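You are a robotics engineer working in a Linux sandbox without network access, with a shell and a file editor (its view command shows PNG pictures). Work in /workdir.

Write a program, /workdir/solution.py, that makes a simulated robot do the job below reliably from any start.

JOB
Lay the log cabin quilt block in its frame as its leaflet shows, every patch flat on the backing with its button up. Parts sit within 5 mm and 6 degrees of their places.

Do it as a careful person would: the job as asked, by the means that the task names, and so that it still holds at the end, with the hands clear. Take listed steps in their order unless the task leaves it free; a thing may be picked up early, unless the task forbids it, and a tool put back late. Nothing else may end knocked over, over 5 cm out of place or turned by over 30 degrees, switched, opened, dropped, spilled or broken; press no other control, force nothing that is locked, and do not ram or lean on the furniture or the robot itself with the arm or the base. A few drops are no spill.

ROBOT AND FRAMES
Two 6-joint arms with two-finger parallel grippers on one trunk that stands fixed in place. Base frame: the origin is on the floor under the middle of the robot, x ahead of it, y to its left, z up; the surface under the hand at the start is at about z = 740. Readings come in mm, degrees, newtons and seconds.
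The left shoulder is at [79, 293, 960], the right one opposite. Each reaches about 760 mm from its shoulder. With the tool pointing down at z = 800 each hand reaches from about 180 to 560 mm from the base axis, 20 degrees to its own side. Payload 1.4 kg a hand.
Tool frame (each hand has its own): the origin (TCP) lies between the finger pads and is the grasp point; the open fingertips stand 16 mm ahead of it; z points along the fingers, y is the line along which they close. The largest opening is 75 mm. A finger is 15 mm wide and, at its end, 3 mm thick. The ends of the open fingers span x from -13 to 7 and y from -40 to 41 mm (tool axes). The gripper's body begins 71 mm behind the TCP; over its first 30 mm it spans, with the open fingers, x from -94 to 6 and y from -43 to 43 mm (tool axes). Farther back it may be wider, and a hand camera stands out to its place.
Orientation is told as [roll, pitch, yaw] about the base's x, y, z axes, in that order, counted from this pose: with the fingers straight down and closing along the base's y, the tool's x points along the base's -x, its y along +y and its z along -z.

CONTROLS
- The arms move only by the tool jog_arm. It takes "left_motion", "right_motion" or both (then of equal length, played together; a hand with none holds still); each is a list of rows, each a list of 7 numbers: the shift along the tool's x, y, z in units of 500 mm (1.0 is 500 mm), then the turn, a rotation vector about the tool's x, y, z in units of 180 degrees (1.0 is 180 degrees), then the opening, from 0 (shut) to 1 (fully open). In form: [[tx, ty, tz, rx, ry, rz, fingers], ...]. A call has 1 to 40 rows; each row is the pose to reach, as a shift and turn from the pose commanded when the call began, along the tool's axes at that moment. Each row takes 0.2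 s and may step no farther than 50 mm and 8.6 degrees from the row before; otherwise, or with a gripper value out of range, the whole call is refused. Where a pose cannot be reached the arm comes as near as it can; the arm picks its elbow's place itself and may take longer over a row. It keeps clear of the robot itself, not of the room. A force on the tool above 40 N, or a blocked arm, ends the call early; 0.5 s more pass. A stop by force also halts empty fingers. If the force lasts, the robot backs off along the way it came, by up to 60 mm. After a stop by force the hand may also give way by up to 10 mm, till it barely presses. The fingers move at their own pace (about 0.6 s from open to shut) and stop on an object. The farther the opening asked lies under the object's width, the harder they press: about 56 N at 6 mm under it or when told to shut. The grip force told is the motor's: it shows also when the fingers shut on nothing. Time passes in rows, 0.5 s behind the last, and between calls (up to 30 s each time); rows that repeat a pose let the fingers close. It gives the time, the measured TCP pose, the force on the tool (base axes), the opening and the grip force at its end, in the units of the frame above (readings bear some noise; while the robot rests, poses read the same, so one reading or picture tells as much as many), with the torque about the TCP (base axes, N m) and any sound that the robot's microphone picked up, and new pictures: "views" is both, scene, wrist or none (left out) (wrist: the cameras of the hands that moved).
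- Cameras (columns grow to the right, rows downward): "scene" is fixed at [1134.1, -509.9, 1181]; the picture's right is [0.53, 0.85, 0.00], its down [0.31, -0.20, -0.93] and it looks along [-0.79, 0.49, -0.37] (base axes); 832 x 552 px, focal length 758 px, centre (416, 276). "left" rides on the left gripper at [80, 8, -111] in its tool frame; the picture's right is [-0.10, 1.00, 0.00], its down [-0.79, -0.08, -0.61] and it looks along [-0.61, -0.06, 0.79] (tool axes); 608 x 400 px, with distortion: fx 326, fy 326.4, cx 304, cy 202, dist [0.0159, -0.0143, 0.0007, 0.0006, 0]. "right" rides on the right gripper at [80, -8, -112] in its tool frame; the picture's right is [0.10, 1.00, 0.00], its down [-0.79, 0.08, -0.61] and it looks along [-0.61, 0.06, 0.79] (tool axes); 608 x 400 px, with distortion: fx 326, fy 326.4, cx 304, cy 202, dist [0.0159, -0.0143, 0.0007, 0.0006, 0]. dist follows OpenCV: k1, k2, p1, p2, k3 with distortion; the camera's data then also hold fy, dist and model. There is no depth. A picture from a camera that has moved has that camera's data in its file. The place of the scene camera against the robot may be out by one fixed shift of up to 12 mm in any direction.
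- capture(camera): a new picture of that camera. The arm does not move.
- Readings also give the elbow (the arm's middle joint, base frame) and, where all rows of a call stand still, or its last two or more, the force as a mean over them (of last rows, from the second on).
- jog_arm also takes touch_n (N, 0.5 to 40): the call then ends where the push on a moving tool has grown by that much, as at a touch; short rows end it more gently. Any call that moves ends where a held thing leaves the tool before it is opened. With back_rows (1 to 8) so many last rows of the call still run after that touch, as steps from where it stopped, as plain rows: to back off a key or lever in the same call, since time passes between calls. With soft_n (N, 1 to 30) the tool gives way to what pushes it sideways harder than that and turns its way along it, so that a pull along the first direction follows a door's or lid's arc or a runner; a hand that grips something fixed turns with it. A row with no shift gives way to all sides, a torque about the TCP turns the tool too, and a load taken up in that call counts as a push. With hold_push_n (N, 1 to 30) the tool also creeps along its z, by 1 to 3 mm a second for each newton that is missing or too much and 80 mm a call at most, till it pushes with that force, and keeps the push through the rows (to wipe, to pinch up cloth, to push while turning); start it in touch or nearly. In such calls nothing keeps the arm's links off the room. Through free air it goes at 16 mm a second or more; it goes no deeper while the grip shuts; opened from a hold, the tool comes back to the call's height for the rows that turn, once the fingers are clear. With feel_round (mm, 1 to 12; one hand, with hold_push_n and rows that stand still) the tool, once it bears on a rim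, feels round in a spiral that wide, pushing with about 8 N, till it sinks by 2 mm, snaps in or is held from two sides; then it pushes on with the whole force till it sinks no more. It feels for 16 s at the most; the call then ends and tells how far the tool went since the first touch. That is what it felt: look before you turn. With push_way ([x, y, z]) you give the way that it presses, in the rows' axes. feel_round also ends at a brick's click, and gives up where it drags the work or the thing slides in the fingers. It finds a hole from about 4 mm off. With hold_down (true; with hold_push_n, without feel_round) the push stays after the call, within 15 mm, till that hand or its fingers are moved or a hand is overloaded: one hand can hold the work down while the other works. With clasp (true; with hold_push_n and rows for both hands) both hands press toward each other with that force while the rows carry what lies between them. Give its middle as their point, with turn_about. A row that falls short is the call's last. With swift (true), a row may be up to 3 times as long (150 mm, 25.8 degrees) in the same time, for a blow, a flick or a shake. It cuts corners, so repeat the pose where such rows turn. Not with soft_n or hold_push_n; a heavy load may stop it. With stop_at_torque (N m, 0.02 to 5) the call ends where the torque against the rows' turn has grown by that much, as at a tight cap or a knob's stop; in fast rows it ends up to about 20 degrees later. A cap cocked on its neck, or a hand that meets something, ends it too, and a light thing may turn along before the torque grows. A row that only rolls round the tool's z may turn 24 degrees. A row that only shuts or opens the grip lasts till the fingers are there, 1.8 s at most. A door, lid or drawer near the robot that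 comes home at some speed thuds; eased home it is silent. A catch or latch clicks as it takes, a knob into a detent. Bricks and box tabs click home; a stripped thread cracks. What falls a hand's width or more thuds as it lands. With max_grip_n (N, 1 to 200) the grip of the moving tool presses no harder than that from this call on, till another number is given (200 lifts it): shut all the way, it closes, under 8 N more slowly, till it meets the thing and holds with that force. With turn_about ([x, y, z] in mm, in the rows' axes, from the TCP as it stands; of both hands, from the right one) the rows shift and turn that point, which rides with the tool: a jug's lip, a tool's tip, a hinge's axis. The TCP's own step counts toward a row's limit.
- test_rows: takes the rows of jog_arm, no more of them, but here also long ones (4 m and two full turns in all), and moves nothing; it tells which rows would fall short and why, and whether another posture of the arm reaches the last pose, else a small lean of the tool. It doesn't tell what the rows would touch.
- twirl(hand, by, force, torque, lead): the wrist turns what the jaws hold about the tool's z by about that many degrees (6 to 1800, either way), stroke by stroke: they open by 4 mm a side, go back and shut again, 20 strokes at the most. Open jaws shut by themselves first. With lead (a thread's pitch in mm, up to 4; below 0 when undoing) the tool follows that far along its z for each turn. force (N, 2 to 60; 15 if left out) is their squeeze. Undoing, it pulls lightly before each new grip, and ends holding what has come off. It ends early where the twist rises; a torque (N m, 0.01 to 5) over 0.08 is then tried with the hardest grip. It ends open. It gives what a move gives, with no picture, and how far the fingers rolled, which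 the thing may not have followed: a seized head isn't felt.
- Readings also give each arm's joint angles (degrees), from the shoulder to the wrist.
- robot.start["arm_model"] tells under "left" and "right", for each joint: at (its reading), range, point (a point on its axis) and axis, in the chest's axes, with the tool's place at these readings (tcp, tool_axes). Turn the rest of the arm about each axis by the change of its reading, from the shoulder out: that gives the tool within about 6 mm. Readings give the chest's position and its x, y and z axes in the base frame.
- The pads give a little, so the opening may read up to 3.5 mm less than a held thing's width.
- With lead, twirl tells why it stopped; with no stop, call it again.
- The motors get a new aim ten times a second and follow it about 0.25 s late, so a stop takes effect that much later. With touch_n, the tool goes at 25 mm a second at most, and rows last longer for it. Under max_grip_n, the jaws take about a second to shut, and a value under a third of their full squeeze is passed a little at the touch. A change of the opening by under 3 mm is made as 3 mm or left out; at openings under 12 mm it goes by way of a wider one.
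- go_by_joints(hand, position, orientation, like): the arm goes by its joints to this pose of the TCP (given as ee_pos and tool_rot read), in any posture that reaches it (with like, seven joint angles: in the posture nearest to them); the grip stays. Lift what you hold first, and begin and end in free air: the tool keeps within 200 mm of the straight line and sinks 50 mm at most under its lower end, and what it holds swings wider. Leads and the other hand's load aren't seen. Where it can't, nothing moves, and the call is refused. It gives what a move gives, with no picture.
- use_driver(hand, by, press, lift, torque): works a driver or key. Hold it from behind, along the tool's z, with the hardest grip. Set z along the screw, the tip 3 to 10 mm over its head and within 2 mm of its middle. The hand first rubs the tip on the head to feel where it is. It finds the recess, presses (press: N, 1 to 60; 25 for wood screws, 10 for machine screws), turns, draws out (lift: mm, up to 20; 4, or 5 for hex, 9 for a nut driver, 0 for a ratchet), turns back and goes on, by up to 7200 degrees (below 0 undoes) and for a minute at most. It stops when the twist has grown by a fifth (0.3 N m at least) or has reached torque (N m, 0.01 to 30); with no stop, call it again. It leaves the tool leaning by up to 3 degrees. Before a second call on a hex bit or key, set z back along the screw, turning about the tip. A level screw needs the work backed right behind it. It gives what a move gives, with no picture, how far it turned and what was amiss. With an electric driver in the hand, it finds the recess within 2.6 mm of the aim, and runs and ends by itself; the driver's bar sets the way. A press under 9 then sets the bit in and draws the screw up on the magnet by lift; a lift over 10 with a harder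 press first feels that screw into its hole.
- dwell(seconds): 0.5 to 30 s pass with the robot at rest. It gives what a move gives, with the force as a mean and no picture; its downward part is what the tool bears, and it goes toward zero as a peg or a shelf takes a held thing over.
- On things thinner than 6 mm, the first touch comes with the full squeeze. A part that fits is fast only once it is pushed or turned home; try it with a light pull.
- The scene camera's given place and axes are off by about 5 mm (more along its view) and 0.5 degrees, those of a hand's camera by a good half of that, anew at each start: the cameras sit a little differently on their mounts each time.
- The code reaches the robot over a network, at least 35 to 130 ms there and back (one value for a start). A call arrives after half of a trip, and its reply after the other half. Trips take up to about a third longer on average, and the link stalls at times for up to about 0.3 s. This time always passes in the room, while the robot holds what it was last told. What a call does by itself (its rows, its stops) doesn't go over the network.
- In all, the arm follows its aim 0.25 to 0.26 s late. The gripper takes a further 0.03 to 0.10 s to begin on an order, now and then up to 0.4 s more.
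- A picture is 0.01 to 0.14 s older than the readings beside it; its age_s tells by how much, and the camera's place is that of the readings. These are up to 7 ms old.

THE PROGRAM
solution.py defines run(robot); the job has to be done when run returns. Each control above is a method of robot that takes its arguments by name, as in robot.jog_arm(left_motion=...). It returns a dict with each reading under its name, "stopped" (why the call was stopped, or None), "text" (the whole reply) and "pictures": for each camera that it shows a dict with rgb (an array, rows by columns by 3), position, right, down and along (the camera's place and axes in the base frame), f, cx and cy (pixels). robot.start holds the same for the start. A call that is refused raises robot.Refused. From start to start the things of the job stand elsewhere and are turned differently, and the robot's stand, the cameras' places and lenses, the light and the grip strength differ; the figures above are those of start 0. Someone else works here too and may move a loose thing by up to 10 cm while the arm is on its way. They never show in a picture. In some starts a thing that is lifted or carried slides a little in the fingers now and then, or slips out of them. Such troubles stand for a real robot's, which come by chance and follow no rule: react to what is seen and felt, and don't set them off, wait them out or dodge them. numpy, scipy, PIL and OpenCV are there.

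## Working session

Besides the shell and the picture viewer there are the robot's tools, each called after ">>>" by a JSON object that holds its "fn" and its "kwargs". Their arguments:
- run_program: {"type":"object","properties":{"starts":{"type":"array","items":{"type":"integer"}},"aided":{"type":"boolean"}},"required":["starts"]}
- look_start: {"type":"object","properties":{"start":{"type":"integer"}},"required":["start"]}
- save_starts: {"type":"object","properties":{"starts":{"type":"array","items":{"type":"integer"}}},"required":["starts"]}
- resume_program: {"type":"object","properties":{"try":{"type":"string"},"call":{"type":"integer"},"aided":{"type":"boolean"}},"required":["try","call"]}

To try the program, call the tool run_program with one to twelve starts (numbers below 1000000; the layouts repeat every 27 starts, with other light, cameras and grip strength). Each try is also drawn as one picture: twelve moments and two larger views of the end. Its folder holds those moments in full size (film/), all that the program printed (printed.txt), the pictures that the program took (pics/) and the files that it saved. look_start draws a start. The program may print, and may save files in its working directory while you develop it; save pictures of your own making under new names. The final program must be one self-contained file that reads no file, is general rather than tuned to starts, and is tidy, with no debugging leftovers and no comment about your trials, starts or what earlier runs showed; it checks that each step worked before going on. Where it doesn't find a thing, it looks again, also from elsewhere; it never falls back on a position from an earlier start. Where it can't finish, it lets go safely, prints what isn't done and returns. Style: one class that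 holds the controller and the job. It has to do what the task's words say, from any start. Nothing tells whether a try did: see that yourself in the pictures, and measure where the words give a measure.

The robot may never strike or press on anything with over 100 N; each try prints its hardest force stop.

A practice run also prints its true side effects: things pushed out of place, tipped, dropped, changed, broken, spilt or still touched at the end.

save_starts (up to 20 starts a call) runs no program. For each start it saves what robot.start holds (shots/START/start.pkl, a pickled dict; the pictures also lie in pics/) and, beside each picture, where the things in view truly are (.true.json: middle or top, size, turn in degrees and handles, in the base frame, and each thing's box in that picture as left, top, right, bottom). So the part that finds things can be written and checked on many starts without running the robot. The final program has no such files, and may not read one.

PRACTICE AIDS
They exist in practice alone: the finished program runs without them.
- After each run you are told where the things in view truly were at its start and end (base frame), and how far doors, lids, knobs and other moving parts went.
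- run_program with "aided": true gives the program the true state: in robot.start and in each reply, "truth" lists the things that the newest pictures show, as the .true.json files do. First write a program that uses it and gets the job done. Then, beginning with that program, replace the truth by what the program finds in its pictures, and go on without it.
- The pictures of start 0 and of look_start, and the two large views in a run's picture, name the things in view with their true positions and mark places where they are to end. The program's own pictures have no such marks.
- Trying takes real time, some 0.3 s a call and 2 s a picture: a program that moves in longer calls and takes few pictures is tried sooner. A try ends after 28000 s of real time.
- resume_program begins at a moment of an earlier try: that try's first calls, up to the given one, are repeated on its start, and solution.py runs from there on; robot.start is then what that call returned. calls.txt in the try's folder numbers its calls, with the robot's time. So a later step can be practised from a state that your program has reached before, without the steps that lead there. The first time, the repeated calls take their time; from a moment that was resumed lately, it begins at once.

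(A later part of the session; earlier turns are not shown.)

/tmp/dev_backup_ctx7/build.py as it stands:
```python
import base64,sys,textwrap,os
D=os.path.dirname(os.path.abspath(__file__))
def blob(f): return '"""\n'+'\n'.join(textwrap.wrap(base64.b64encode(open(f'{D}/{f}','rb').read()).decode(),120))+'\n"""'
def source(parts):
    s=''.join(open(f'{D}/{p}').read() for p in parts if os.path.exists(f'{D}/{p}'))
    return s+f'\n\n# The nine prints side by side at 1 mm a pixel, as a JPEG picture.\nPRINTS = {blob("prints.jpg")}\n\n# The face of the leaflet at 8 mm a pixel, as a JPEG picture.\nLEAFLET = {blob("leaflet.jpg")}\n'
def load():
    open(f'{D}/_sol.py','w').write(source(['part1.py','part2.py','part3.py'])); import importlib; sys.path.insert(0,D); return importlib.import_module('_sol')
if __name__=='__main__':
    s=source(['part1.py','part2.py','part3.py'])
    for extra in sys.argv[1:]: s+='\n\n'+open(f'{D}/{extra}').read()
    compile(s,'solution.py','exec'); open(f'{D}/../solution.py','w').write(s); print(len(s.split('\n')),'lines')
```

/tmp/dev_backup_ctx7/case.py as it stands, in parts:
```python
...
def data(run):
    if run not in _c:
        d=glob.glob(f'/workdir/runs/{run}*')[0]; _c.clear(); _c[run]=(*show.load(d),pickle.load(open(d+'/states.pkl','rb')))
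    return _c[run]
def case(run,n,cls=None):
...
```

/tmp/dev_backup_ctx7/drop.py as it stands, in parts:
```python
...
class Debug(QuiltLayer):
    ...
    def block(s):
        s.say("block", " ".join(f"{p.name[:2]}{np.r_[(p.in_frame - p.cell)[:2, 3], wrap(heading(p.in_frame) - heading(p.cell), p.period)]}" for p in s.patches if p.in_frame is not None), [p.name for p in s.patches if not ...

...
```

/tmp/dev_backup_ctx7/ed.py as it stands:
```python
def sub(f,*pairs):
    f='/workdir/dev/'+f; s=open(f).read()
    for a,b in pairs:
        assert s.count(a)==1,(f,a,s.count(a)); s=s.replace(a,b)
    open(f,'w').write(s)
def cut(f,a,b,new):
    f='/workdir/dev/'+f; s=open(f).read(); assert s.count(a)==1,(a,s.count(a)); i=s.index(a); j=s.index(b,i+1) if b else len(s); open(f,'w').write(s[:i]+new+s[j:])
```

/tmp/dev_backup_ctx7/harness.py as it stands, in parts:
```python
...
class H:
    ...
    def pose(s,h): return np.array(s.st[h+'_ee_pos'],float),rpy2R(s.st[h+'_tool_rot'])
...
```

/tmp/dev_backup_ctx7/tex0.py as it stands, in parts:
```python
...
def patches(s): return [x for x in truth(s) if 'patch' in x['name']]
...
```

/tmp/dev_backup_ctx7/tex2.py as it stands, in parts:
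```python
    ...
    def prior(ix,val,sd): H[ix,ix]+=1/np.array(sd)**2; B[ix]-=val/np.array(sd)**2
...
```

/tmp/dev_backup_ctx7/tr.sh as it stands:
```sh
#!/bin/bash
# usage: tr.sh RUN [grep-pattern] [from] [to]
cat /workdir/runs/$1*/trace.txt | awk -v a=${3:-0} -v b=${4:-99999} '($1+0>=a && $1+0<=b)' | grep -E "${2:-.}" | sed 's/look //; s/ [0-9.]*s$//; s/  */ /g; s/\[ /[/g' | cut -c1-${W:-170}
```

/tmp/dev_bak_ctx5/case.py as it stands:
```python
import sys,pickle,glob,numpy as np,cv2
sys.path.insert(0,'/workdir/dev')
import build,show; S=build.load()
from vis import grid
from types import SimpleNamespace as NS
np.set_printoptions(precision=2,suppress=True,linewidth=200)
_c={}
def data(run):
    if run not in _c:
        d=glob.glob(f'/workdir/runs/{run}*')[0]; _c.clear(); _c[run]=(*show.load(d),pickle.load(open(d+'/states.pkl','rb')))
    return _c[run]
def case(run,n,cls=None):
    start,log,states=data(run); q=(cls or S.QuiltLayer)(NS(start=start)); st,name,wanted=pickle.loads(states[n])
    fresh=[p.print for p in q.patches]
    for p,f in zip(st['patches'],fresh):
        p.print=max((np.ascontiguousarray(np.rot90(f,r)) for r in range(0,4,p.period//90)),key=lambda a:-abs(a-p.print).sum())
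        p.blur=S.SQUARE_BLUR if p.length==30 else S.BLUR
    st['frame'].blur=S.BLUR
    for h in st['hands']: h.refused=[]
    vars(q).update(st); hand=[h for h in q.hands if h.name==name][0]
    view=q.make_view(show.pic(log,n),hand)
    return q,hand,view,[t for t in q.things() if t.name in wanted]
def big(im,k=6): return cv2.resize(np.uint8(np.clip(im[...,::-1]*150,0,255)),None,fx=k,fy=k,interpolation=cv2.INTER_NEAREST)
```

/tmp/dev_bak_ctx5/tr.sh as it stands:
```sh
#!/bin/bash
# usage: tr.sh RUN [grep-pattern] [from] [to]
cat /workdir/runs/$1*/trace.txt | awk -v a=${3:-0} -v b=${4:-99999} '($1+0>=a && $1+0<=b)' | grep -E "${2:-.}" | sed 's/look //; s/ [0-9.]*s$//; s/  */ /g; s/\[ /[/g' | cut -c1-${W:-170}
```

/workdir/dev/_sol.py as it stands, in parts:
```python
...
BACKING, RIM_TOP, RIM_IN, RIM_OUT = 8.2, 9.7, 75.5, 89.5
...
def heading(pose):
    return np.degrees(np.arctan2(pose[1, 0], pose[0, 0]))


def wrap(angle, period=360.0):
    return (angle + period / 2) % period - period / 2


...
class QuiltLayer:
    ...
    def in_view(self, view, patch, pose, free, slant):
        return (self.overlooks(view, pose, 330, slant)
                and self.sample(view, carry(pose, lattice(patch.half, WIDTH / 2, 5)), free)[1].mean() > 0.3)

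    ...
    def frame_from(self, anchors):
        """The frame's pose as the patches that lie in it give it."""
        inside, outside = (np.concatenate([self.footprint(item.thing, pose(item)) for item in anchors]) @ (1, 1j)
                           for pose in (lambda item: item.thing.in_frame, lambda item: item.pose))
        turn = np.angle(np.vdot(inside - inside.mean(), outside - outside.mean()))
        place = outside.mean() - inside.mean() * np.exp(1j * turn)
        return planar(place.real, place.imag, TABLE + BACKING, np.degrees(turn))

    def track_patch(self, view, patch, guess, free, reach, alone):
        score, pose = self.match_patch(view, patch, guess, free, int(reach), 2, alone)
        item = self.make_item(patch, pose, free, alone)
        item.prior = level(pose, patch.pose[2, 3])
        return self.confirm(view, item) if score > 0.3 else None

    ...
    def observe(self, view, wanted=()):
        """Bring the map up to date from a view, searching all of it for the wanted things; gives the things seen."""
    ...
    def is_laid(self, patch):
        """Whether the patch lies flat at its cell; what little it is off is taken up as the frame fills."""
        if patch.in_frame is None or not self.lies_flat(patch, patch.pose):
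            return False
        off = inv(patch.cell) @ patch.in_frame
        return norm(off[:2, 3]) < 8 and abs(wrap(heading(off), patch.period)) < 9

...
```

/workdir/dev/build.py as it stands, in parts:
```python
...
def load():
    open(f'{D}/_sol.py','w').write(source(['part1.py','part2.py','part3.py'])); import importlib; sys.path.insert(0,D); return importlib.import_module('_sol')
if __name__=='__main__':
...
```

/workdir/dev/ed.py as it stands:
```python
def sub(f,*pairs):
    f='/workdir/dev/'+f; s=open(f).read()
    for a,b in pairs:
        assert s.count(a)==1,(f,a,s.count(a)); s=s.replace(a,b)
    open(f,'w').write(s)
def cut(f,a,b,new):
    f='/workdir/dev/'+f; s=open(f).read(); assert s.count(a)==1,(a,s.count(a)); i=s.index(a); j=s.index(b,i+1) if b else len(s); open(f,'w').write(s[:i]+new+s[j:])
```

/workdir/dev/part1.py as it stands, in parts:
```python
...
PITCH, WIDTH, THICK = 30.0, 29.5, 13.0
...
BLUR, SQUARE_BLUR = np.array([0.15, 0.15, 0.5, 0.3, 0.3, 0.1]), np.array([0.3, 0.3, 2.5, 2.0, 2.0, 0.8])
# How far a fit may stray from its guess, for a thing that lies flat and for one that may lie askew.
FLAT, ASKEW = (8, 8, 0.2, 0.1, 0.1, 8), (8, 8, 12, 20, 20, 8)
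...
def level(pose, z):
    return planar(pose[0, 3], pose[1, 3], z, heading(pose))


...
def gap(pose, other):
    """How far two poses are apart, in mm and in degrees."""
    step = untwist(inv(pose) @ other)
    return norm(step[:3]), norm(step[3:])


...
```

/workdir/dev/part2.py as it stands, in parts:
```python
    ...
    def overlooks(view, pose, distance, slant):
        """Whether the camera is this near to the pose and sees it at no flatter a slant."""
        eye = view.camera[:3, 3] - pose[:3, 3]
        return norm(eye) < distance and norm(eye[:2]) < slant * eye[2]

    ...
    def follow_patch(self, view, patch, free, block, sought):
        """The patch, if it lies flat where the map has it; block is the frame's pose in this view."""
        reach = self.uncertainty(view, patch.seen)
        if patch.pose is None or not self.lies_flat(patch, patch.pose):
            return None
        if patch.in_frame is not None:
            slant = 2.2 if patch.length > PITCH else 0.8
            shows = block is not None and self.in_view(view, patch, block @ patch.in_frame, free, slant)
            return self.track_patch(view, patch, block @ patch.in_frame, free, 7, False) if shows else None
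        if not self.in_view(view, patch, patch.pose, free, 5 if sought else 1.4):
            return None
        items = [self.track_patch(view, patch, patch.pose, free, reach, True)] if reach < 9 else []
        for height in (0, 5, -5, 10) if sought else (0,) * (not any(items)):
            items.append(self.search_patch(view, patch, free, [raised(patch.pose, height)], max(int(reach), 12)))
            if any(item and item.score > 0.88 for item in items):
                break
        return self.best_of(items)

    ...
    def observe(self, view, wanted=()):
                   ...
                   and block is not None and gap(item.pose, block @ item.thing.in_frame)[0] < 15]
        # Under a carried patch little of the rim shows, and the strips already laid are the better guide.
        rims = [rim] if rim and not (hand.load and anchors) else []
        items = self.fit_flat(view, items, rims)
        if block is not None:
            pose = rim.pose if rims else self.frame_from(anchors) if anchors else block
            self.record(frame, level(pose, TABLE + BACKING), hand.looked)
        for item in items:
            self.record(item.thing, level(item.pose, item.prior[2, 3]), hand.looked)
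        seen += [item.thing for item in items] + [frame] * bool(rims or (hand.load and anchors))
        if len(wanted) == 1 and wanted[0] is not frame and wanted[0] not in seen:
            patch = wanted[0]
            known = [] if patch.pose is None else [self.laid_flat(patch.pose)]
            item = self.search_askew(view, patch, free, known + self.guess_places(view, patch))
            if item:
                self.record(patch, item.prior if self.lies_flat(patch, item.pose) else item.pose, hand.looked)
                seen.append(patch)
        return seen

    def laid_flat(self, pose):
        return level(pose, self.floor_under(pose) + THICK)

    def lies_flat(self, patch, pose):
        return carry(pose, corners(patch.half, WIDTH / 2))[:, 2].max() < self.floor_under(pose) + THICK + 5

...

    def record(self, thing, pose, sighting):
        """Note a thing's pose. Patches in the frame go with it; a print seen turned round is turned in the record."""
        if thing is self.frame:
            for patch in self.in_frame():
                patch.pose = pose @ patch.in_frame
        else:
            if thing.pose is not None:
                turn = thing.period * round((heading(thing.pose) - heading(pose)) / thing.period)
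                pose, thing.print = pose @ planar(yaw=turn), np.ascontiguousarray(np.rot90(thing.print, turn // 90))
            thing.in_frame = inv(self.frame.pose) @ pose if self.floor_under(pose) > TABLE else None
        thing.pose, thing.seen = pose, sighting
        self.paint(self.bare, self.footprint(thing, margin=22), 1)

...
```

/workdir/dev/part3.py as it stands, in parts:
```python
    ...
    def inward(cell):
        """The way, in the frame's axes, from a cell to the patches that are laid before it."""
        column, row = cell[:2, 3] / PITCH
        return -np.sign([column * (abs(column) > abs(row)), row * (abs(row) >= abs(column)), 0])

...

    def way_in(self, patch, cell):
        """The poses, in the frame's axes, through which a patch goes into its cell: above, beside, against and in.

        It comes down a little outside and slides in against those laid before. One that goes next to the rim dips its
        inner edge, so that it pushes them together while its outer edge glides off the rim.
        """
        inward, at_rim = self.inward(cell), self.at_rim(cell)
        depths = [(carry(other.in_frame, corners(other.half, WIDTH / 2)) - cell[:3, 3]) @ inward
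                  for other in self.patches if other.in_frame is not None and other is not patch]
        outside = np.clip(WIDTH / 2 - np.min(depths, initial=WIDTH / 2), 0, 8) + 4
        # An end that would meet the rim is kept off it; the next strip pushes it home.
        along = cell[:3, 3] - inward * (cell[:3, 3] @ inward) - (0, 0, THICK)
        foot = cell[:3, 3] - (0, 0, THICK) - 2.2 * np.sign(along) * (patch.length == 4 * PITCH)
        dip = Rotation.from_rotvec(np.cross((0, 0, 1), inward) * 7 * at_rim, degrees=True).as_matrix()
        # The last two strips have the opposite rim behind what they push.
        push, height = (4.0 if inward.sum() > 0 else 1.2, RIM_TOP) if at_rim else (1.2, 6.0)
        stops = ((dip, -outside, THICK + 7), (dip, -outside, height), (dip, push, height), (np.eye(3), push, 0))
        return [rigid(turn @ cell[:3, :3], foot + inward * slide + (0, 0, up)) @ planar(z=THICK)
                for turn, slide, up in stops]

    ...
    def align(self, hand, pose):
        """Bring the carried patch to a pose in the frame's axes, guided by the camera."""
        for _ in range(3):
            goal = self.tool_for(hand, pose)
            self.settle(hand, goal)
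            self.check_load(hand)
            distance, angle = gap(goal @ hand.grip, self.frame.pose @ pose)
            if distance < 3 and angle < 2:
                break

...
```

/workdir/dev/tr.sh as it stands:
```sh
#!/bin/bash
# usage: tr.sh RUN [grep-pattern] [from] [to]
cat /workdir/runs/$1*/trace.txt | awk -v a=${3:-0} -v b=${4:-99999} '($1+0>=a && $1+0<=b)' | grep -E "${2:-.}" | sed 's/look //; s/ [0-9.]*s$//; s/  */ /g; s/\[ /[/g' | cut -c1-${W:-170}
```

```bash
cd /workdir/dev && cat > t_sq10.py <<'EOF'
from case import *
rows=[]
class Q(S.QuiltLayer):
    def follow_patch(s,view,patch,free,block,sought):
        if patch.length==30 and patch.in_frame is not None and block is not None and not view.hand.load and s.in_view(view,patch,block@patch.in_frame,free,1.5):
            eye=view.camera[:3,3]-patch.pose[:3,3]; sl=np.linalg.norm(eye[:2])/eye[2]
            if eye[2]>150:
                r=s.track_patch(view,patch,block@patch.in_frame,free,7,False)
                nb=[s.track_patch(view,p,block@p.in_frame,free,7,False) for p in s.patches[2:5] if p.in_frame is not None]
                if len(nb)==3 and all(nb):
                    if r:
                        off=np.linalg.inv(patch.cell)@np.linalg.inv(s.frame_from(nb))@r.pose
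                        ref=np.linalg.inv(patch.cell)@patch.in_frame
                        rows.append((sl,np.linalg.norm(off[:2,3]-ref[:2,3]),abs(S.wrap(S.heading(off),90)),patch.name[0]=='y'))
                    else: rows.append((sl,np.nan,np.nan,patch.name[0]=='y'))
        return None
    def search_askew(s,*a): return None
    def guess_places(s,*a): return []
for run in sys.argv[1:]:
    start,log,states=data(run)
    for n in sorted(states):
        st,name,wanted=pickle.loads(states[n])
        if st['patches'][4].in_frame is None or any(h.load for h in st['hands']) or not wanted: continue
        h=[h for h in st['hands'] if h.name==name][0]
        if h.reading[2,3]<850: continue
        q,h,v,w=case(run,n,Q); q.observe(v,w)
R=np.array(rows,float)
for a,b in ((0,.5),(.5,.8),(.8,1),(1,1.2),(1.2,1.5)):
    r=R[(R[:,0]>=a)&(R[:,0]<b)]
    if len(r): print(a,b,len(r),'miss',np.isnan(r[:,1]).sum(),'pos',np.nanpercentile(r[:,1],[50,90,100]),'ang',np.nanpercentile(r[:,2],[50,90,100]))
EOF
OMP_NUM_THREADS=1 timeout 550 python t_sq10.py 031_start1035 031_start1015 031_start1017 031_start1020 031_start1039 031_start1026 031_start1024
```

```text
0 0.5 51 miss 0 pos [0.8  1.91 3.76] ang [0.38 1.53 2.14]
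0.5 0.8 41 miss 0 pos [0.76 1.43 2.11] ang [0.54 1.4  3.95]
0.8 1 24 miss 6 pos [1.44 5.7  8.16] ang [0.82 2.43 3.68]
```

```bash
cd /workdir/dev && python - <<'EOF'
from ed import *
sub('part2.py',('''                self.record(patch, item.prior if self.lies_flat(patch, item.pose) else item.pose, hand.looked)
                seen.append(patch)
        return seen
''','''                self.record(patch, self.at_rest(view, patch, item.pose), hand.looked)
                seen.append(patch)
        return seen

    def at_rest(self, view, patch, pose):
        """A freely fitted pose, moved along the line of sight to lie flat unless the patch is clearly askew."""
        eye, flat = view.camera[:3, 3], self.laid_flat(pose)
        flat[:3, 3] = eye + (pose[:3, 3] - eye) * (flat[2, 3] - eye[2]) / (pose[2, 3] - eye[2])
        return flat if self.lies_flat(patch, pose) else pose
'''))
EOF
cat > t_sq11.py <<'EOF'
from case import *
for run in sys.argv[1:]:
    start,log,states=data(run)
    for n in sorted(states):
        st,name,wanted=pickle.loads(states[n])
        if st['patches'][0].in_frame is None or any(h.load for h in st['hands']) or not wanted: continue
        h=[h for h in st['hands'] if h.name==name][0]
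        if h.reading[2,3]<850: continue
        for k in (0,1):
            q,h,v,w=case(run,n); p=q.patches[k]
            if p.in_frame is None: continue
            eye=v.camera[:3,3]-p.pose[:3,3]; sl=np.linalg.norm(eye[:2])/eye[2]
            if sl<0.8: continue
            seen=q.observe(v,[p]); off=np.linalg.inv(p.cell)@p.in_frame if p.in_frame is not None else np.eye(4)*99
            print(run[-4:],n,p.name[:2],round(sl,2),'unseen' if p not in seen else 'askew-search' if seen[-1] is p else 'flat-search',off[:3,3],round(S.wrap(S.heading(off),90),1),q.lies_flat(p,p.pose),flush=True)
EOF
OMP_NUM_THREADS=1 timeout 550 python t_sq11.py 031_start1035 031_start1020 031_start1039 031_start1026 031_start1019
```

```text
1035 204 ye 0.83 flat-search [5.02 0.78 0.  ] -5.5 True
1035 206 ye 0.87 flat-search [5.09 0.64 0.  ] -4.4 True
1035 246 re 0.87 flat-search [ 0.79 -0.18  0.  ] -0.7 True
1035 246 ye 0.97 flat-search [ 4.34 -3.03  0.  ] -2.4 True
1035 248 ye 0.82 askew-search [ 5.34 -0.7   0.  ] 2.5 True
1035 250 ye 0.87 flat-search [2.83 0.58 0.  ] 3.7 True
1035 268 ye 0.83 askew-search [ 5.14 -0.49  0.  ] 2.6 True
1035 270 ye 0.88 flat-search [ 4.99 -2.72  0.  ] -1.9 True
1035 309 ye 0.81 flat-search [-0.21 -3.88  0.  ] -0.2 True
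1035 327 re 0.87 flat-search [-0.49  0.    0.  ] -0.5 True
1035 327 ye 0.97 askew-search [-0.34  1.26  0.  ] -2.8 True
1035 329 ye 0.82 flat-search [-0.77  0.42  0.  ] -2.3 True
1035 331 ye 0.87 askew-search [ 0.76 -0.15  0.  ] 3.9 True
1035 333 ye 0.94 flat-search [-0.99  0.86  0.  ] -2.1 True
1035 350 ye 0.82 askew-search [ 3.2  -0.42  0.  ] 12.6 True
1035 352 ye 0.88 askew-search [ 3.46 -1.27  0.  ] 2.7 True
1035 370 ye 0.87 askew-search [ 1.17 -0.42  0.  ] -0.2 True
1035 372 ye 0.88 flat-search [0.12 1.18 0.  ] -1.5 True
1035 392 ye 0.83 askew-search [3.49 0.03 0.  ] 11.2 True
1035 394 ye 0.87 askew-search [3.97 0.4  0.  ] 10.9 True
1035 413 ye 0.86 askew-search [1.43 0.14 0.  ] -0.1 True
1035 415 ye 0.87 flat-search [0.29 1.73 0.  ] -1.2 True
1035 435 ye 0.83 askew-search [1.54 1.85 0.  ] -3.0 True
1035 437 ye 0.88 flat-search [0.36 1.32 0.  ] -1.4 True
```

```bash
cd /workdir/dev && python - <<'EOF'
from ed import *
sub('part2.py',('''                self.record(patch, self.at_rest(view, patch, item.pose), hand.looked)
''','''                self.record_patch(view, patch, self.at_rest(view, patch, item.pose))
'''),('''            self.record(item.thing, level(item.pose, item.prior[2, 3]), hand.looked)
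''','''            self.record_patch(view, item.thing, level(item.pose, item.prior[2, 3]))
'''),('''            slant = 2.2 if patch.length > PITCH else 0.8
''','''            slant = 2.2 if patch.length > PITCH else SQUARE_SLANT
'''),('''    def record(self, thing, pose, sighting):
''','''    def record_patch(self, view, patch, pose):
        """Note a patch's measured pose. A laid square seen at a flat slant can only bear the map out, not better it."""
        if patch.length == PITCH and self.is_laid(patch) and not self.overlooks(view, pose, 330, SQUARE_SLANT):
            pose = patch.pose if self.lies_flat(patch, pose) and gap(patch.pose, pose)[0] < 8 else pose
        self.record(patch, pose, view.hand.looked)

    def record(self, thing, pose, sighting):
'''))
sub('part1.py',('''# How far a fit may stray''','''# The flattest sight, as run over rise, at which a square can be measured among its neighbours.
SQUARE_SLANT = 0.8
# How far a fit may stray'''))
EOF
OMP_NUM_THREADS=1 timeout 550 python t_sq11.py 031_start1035 | awk '{print $2,$3,$5,$6,$7,$8,$(NF-1),$NF}' | tr '\n' ';'; echo; ./tr.sh 031_start1041 'LAY|ASIDE|FAIL|PLACE|RECOVER' | cut -c1-130;  ./tr.sh 031_start1024 'FAIL'; ./tr.sh 031_start1015 'FAIL'; ./tr.sh 031_start1026 'FAIL'
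```

```text
204 ye flat-search [1.56 1. 0. -0.7 True;206 ye flat-search [1.56 1. 0. -0.7 True;246 re flat-search [ 1.64 -0.33 -0.5 True;246 ye flat-search [ 3.69 -2.11 -0.5 True;248 ye askew-search [ 3.69 -2.11 -0.5 True;250 ye flat-search [ 3.69 -2.11 -0.5 True;268 ye askew-search [3.46 0.17 0. 3.7 True;270 ye flat-search [3.46 0.17 0. 3.7 True;309 ye flat-search [-1.03 -1.47 0. -0.0 True;327 re flat-search [-2.06 0.54 0. 0.4 True;327 ye askew-search [-1.71 0.12 0. 0.6 True;329 ye flat-search [-1.71 0.12 0. 0.6 True;331 ye askew-search [-1.71 0.12 0. 0.6 True;333 ye flat-search [-0.99 0.86 0. -2.1 True;350 ye askew-search [-0.21 0.67 0. 0.1 True;352 ye askew-search [-0.21 0.67 0. 0.1 True;370 ye askew-search [ 1.17 -0.42 -0.2 True;372 ye flat-search [0.12 1.18 0. -1.5 True;392 ye askew-search [0.12 1.18 0. -1.5 True;394 ye askew-search [0.12 1.18 0. -1.5 True;413 ye askew-search [1.43 0.14 0. -0.1 True;415 ye flat-search [0.29 1.73 0. -1.2 True;435 ye askew-search [0.29 1.73 0. -1.2 True;437 ye flat-search [0.29 1.73 0. -1.2 True;
22 PLACE [360. -270.] 5.543243719199149
22 ASIDE purple patch
39 ASIDE pink patch
66 ASIDE red patch
80 LAY red patch right tilt 0 yaw -130
98 ASIDE yellow patch
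116 LAY yellow patch right tilt 0 yaw 60
134 ASIDE white patch
136 FAIL RuntimeError: the white patch is out of this grip's reach ['set_aside', 'set_aside', 'pick', 'approach']
136 RECOVER
138 ASIDE white patch
141 FAIL RuntimeError: the right arm fell short (out of reach) ['set_aside', 'set_aside', 'pick', 'approach', 'lower', 'jog']
141 RECOVER
143 ASIDE white patch
161 LAY white patch right tilt 10 yaw -150
179 LAY teal patch right tilt 5 yaw -10
197 LAY blue patch right tilt 10 yaw -120
215 LAY pink patch right tilt 0 yaw -110
250 LAY cream patch right tilt 5 yaw 50
275 LAY green patch right tilt 0 yaw 60
293 ASIDE purple patch
309 LAY purple patch right tilt 5 yaw 140
341 RECOVER
78 FAIL RuntimeError: the red patch was not where expected ['bring_frame', 'set_aside', 'set_aside', 'pick', 'approach', 'expect']
25 FAIL RuntimeError: the green patch is out of this grip's reach ['bring_frame', 'set_aside', 'set_aside', 'pick', 'approach']
102 FAIL RuntimeError: the yellow patch is out of this grip's reach ['lay', 'lay', 'pick', 'approach']
```

```bash
cd /workdir/dev && ./tr.sh 031_start1041 . 134 162 | cut -c1-150; python - <<'EOF'
from case import *
start,log,states=data('031_start1041')
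for i,(n,kw,r) in enumerate(log):
    if 'text' in r: print(i+1,r['text'][:420].replace('\n',' ')); print(r['right_ee_pos'],r['right_tool_rot'],r['right_joint angles'])
EOF
./tr.sh 031_start1041 . 222 250 | cut -c1-150
```

```text
134 r [349 -252 863] e[3. -0.5 2. ] op74.7 re,ye,te,fr frame[360.4 -262.9] 6.5
134 block re[2. -0.1 0.7] ye[0.6 2.8 -1.6] 
134 ASIDE white patch
136 r [234 154 820] e[-2.5 -1.5 2.2] op23.8 wh,bl,cr white patch@[41.6 -4.2 79.6]
136 FAIL RuntimeError: the white patch is out of this grip's reach ['set_aside', 'set_aside', 'pick', 'approach']
136 RECOVER
138 r [336 -252 869] e[2.8 -0.9 1.9] op74.7 re,ye,te,fr frame[362. -264.] 6.5
138 block re[1.9 -0.1 0.7] ye[0.5 1.7 -0.3] 
138 ASIDE white patch
140 r [234 164 820] e[-2. -1.5 2.1] op24.1 wh,bl,cr white patch@[39.9 -14.8 79.2]
141 FAIL RuntimeError: the right arm fell short (out of reach) ['set_aside', 'set_aside', 'pick', 'approach', 'lower', 'jog']
141 RECOVER
143 r [347 -255 866] e[2.9 -0.7 2. ] op74.9 re,ye,te,fr frame[360.6 -263.5] 6.4
143 block re[2. 0.1 0.8] ye[0.6 2.6 -1.4] 
143 ASIDE white patch
146 l [236 167 827] e[1.6 0.4 -1.3] op22.6 wh,bl,cr white patch@[32.7 -26.7 83.9]
148 l [181 157 786] e[1.6 0.4 -1.3] op22.6 white patch@[-6.8 -2.1 32.8]
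152 l [237 153 829] e[1.9 0.5 -1.5] op12.7 wh,bl,cr held[-5. -1.2 17. ] 
154 l [234 102 825] e[1.3 0.4 -1.5] op12.7 wh,bl held[-5.1 -1. 17.1] 
158 l [234 99 827] e[1.1 0.5 -1.5] op22.6 wh,bl white patch@[-13.3 2.2 73.5]
161 r [348 -256 860] e[2.9 -0.6 2. ] op74.9 re,ye,te,fr frame[360.7 -261.8] 6.6
161 block re[1.9 0. 0.8] ye[0.6 2.6 -1.2] 
161 LAY white patch right tilt 10 yaw -150
141 clock: 355.2 left_ee_pos: [362.0, 339.8, 1090.2] left_tool_rot: [0.2, -35.0, 8.0] left_wrist_force: [-0.2, -1.0, -0.2] left_moment: [0.02, 0.0, 0.02] left_opening: 22.6 left_grip_force: 0.1 left_joint angles: [-7.2, -11.2, 0.0, 93.3, 63.0, 90.7, 0.6] left_elbow: [28.9, 296.0, 1218.9] right_ee_pos: [179.3, 163.5, 806.3] right_tool_rot: [1.6, 16.2, -15.3] right_wrist_force: [0.3, 1.5, -0.5] right_moment: [-0.02, -0.02,
[179.3, 163.5, 806.3] [1.6, 16.2, -15.3] [65.0, 57.1, 0.0, 64.1, 59.9, 73.8, 80.3]
224 r [397 24 826] e[-1.5 -0.5 2.6] op12.7 pi,cr held[1.3 -1.1 18. ] 
226 r [350 -194 823] e[0.1 -0.7 2.3] op12.7 pi,ye,wh,bl,fr held[1.5 -1.1 17.6] cell[-0.5 4.8 44.4 6.8 -0.5 0.5]
228 r [349 -193 797] e[0.4 -1. 2.2] op12.7 pi,re,ye,wh,bl,fr held[1.5 -1.1 17.7] cell[-1.5 6.3 17.9 6.8 -0.6 -0.6]
228 PRESS 3
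230 r [350 -192 789] e[1.6 -0.9 2.2] op12.7 pi,re,ye,wh,bl,fr held[1.4 -1.1 17.8] cell[0. 5.5 9.6 1.9 0.8 -0.7]
230 PRESS 3
232 r [350 -194 790] e[1.8 -1. 2.3] op12.7 pi,re,ye,wh,bl,fr held[1.5 -1.1 17.6] cell[-0.2 4.2 10.8 1.5 -0.2 -1. ]
235 r [349 -193 797] e[0.7 -1.2 2.3] op12.5 pi,re,ye,wh,bl,fr held[1.5 -1.1 17.7] cell[-0.8 6.6 18.1 6.6 -1.5 -1.2]
235 PRESS 3
237 r [349 -191 789] e[1.8 -1.1 2.3] op12.5 pi,re,ye,wh,bl,fr held[1.7 -1.1 17.5] cell[-0.9 7.7 9.9 2.2 0.3 -1.1]
237 PRESS 3
239 r [349 -193 789] e[1.9 -1.1 2.2] op12.5 pi,re,ye,wh,bl,fr held[1.7 -1.2 17.3] cell[-0.8 5.9 10.7 2.1 -0.3 -0.7]
242 r [348 -194 796] e[0.6 -1.2 2.2] op12.5 pi,re,ye,wh,bl,fr held[1.6 -1.1 17.5] cell[-2. 6. 17.1 7. -1.1 -0.9]
242 PRESS 3
244 r [349 -195 788] e[1.4 -1.1 2.2] op12.5 pi,re,ye,wh,bl,fr held[1.7 -1.1 17.4] cell[-1.1 3.1 9.6 1.8 0.6 -0.2]
244 PRESS 3
246 r [348 -199 780] e[1.4 -1.1 2.3] op12.5 pi,re,ye,wh,bl,fr held[1.6 -1.2 17.4] cell[-2.9 2.7 1.4 0.9 -0.3 0.6]
250 r [344 -253 861] e[2.4 -0.5 1.9] op75.0 re,ye,wh,te,bl,pi,fr frame[360.6 -262.9] 6.5
250 block re[0.7 -0.2 -0.9] ye[0.4 -0.4 -0.5] wh[1.4 -0.9 -0.9] te[-0.9 -0.3 -1.2] bl[-2.1 -2.3 -1.1] pi[-2.4 -0.5 -0.9] 
250 LAY cream patch right tilt 5 yaw 50
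```

```bash
cd /workdir && for d in runs/030_* runs/031_*; do awk -v d=${d#runs/} '/ LAY /{if(n>1)printf "%s %s:%d  ",d,p,n; p=$3; n=0} /PRESS/{n++} END{if(n>1)printf "%s %s:%d  ",d,p,n}' $d/trace.txt; done; echo; cat runs/03[01]_*/trace.txt | grep -c ' LAY '; cd dev; ./tr.sh 031_start1041 . 215 223 | cut -c1-150; ./tr.sh 031_start1041 'block' | cut -c1-190 | tail -6
```

```text
030_start1008 cream:2  030_start1008 purple:3  030_start1012 pink:2  030_start1013 cream:2  030_start1014 purple:5  030_start1018 pink:2  031_start1020 cream:2  031_start1021 cream:2  031_start1024 pink:3  031_start1025 purple:3  031_start1041 pink:6  031_start1041 cream:3  031_start1041 purple:5  
190
215 r [348 -254 861] e[2.4 -0.3 2.1] op74.9 re,ye,wh,te,bl,fr frame[360.1 -261.6] 6.7
215 block re[1.6 2.7 0. ] ye[0.9 2.5 -0.7] wh[1.5 3.1 0.5] te[-0.1 2.1 0.5] bl[-1.4 1. -0.2] 
215 LAY pink patch right tilt 0 yaw -110
218 r [403 23 825] e[-1. -0.4 2.4] op23.9 pi,cr pink patch@[-4.6 1.8 72.5]
220 r [399 27 793] e[-1.1 -0.4 2.6] op23.9 pi,cr pink patch@[1.1 1.4 39.8]
215 block re[1.6 2.7 0. ] ye[0.9 2.5 -0.7] wh[1.5 3.1 0.5] te[-0.1 2.1 0.5] bl[-1.4 1. -0.2] 
250 block re[0.7 -0.2 -0.9] ye[0.4 -0.4 -0.5] wh[1.4 -0.9 -0.9] te[-0.9 -0.3 -1.2] bl[-2.1 -2.3 -1.1] pi[-2.4 -0.5 -0.9] 
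275 block re[-3.1 -0.3 0.2] ye[-3.5 -0.6 0.8] wh[-3.3 -0.4 0.3] te[-3.8 -0.5 0.1] bl[-3. -2.3 -0.5] pi[-4. -0.5 -0.2] cr[-2.8 0.6 0.5] 
293 block re[-3.2 0.7 -0.3] ye[-3.3 0.4 0.8] wh[-3.2 0.6 0. ] te[-4. 0.9 -0.3] bl[-3.3 1. -0.3] pi[-3.7 0.6 -0.6] cr[-3. 0.7 0.2] gr[-3.6 0.8 -0.2] 
309 block re[-3.2 0.9 -0.2] ye[-3.6 0.5 0.5] wh[-3.3 0.8 0.1] te[-3.9 1.1 -0.1] bl[-3.3 1.1 -0.1] pi[-3.9 0.8 -0.6] cr[-3.1 1. 0.4] gr[-3.4 0.9 -0.1] 
341 block re[0.1 0.7 -0.9] ye[0.5 0.4 -0.2] wh[0.4 0.2 -0.5] te[-0.4 0.3 -1.3] bl[0.6 0.7 -0.9] pi[1.1 0.2 -0.8] cr[0.9 -0.2 0.2] gr[-0.3 0.1 -0.6] pu[0.3 0.5 -0.4] 
```

```bash
cd /workdir && for d in runs/030_* runs/031_*; do awk -v d=${d#runs/0??_start} '/ LAY /{if(n>1)print d,p,s; p=$3; n=0; s=""} /PRESS/{n++; w=1; next} w&&/cell/{match($0,/cell\[[^]]*\]/); c=substr($0,RSTART+5,RLENGTH-6); split(c,a," "); s=s" ("a[1]" "a[2]" z"a[3]" r"a[4]" p"a[5]")"; w=0} END{if(n>1)print d,p,s}' $d/trace.txt; done
```

```text
1008 cream  (5.2 -2.2 z9.6 r-1.3 p-0.4) (2.1 -2.1 z0.2 r-0.5 p-0.3)
1008 purple  (-4.9 1.2 z9.9 r2.1 p0.2) (-4.3 2. z9.6 r2.5 p0.2) (-3.3 0.9 z0.9 r1.3 p-0.2)
1012 pink  (-0.6 4.8 z11.9 r2.6 p-0.9) (1.1 -0.7 z2.5 r1. p-0.4)
1013 cream  (3.1 0.7 z9.6 r-1.6 p-0.3) (-0.3 -0.7 z0.6 r-0.9 p-0.5)
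1014 purple  (-4.1 0.2 z9.4 r2.3 p0.) (-3.8 0. z9.4 r3.3 p0.1) (-5.6 1.3 z9.5 r2.6 p0.) (-5.2 1.1 z9.4 r2.9 p0.) (-1.9 1.3 z0.1 r0.8 p-0.)
1018 pink  (-0.1 2.5 z9.8 r0.7 p0.1) (-2.3 1.7 z1.3 r0.2 p1.)
1020 cream  (4.1 -1.5 z9.3 r-2. p-0.3) (1.4 -3.9 z1.3 r0.7 p1.1)
1021 cream  (4. -2.1 z9.9 r-0.6 p-0.5) (0.6 -4.2 z0.2 r-0.8 p-0.5)
1024 pink  (-0.2 3.3 z9.7 r0.4 p0.) (0.3 2.6 z9.4 r0.3 p-0.7) (1.2 2.1 z-0.6 r0. p-0.6)
1025 purple  (-3.9 0.7 z9.2 r2.5 p-0.) (-3.5 0.5 z9. r2.8 p0.1) (-1.2 0.9 z0.1 r1. p0.)
1041 pink  (0. 5.5 z9.6 r1.9 p0.8) (-0.2 4.2 z10.8 r1.5 p-0.2) (-0.9 7.7 z9.9 r2.2 p0.3) (-0.8 5.9 z10.7 r2.1 p-0.3) (-1.1 3.1 z9.6 r1.8 p0.6) (-2.9 2.7 z1.4 r0.9 p-0.3)
1041 cream  (4.1 -1.2 z9.9 r-2.3 p-0.4) (4. -1.1 z9.6 r-2.4 p-0.1) (-0.5 0.1 z1. r-0.2 p-1.1)
1041 purple  (-7.5 4.3 z9.6 r2.3 p-0.3) (-7. 3.8 z10.1 r3.4 p-0.4) (-5.6 1.6 z9.6 r1.6 p-0.1) (-4.9 1.5 z9.5 r2.5 p0.) (-3.6 0.6 z-0.1 r0.2 p0.1)
```

```bash
cd /workdir/dev && python - <<'EOF'
from ed import *
sub('part3.py',('def way_in(self, patch, cell):','def way_in(self, patch, cell, harder=0.0):'),
('''        push, height = (4.0 if inward.sum() > 0 else 1.2, RIM_TOP) if at_rim else (1.2, 6.0)
''','''        push, height = (harder + (4.0 if inward.sum() > 0 else 1.2), RIM_TOP) if at_rim else (1.2, 6.0)
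'''),
('''        for _ in range(3):
            self.align(hand, self.way_in(patch, cell)[0])
            _, beside, against, home = self.way_in(patch, cell)
''','''        for harder in (0.0, 2.0, 4.0):
            self.align(hand, self.way_in(patch, cell)[0])
            _, beside, against, home = self.way_in(patch, cell, harder)
'''),
('''        inner edge, so that it pushes them together while its outer edge glides off the rim.
''','''        inner edge, so that it pushes them together, if need be by some mm harder, and its outer edge glides off the rim.
'''))
EOF
awk 'length>120{print FILENAME": "FNR": "length}' part[123].py; cd .. && python dev/build.py debug.py
```

```text
part3.py: 331: 121
1808 lines
```

```bash
cd /workdir/dev && python - <<'EOF'
from ed import *
sub('part3.py',('''        It comes down a little outside and slides in against those laid before. One that goes next to the rim dips its
        inner edge, so that it pushes them together, if need be by some mm harder, and its outer edge glides off the rim.
''','''        It comes down a little outside and slides in against those laid before. One that goes next to the rim dips its
        inner edge, so that it pushes them together while its outer edge glides off the rim; harder adds mm to the push.
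'''))
EOF
awk 'length>120{print FILENAME": "FNR": "length}' part[123].py; cd .. && python dev/build.py debug.py; python -c "print([(s,s%27) for s in (2007,2013,2001,2002,2021,2012,2015,2009,2006,2004,2023,2010)])"
```

```text
1808 lines
[(2007, 9), (2013, 15), (2001, 3), (2002, 4), (2021, 23), (2012, 14), (2015, 17), (2009, 11), (2006, 8), (2004, 6), (2023, 25), (2010, 12)]
```

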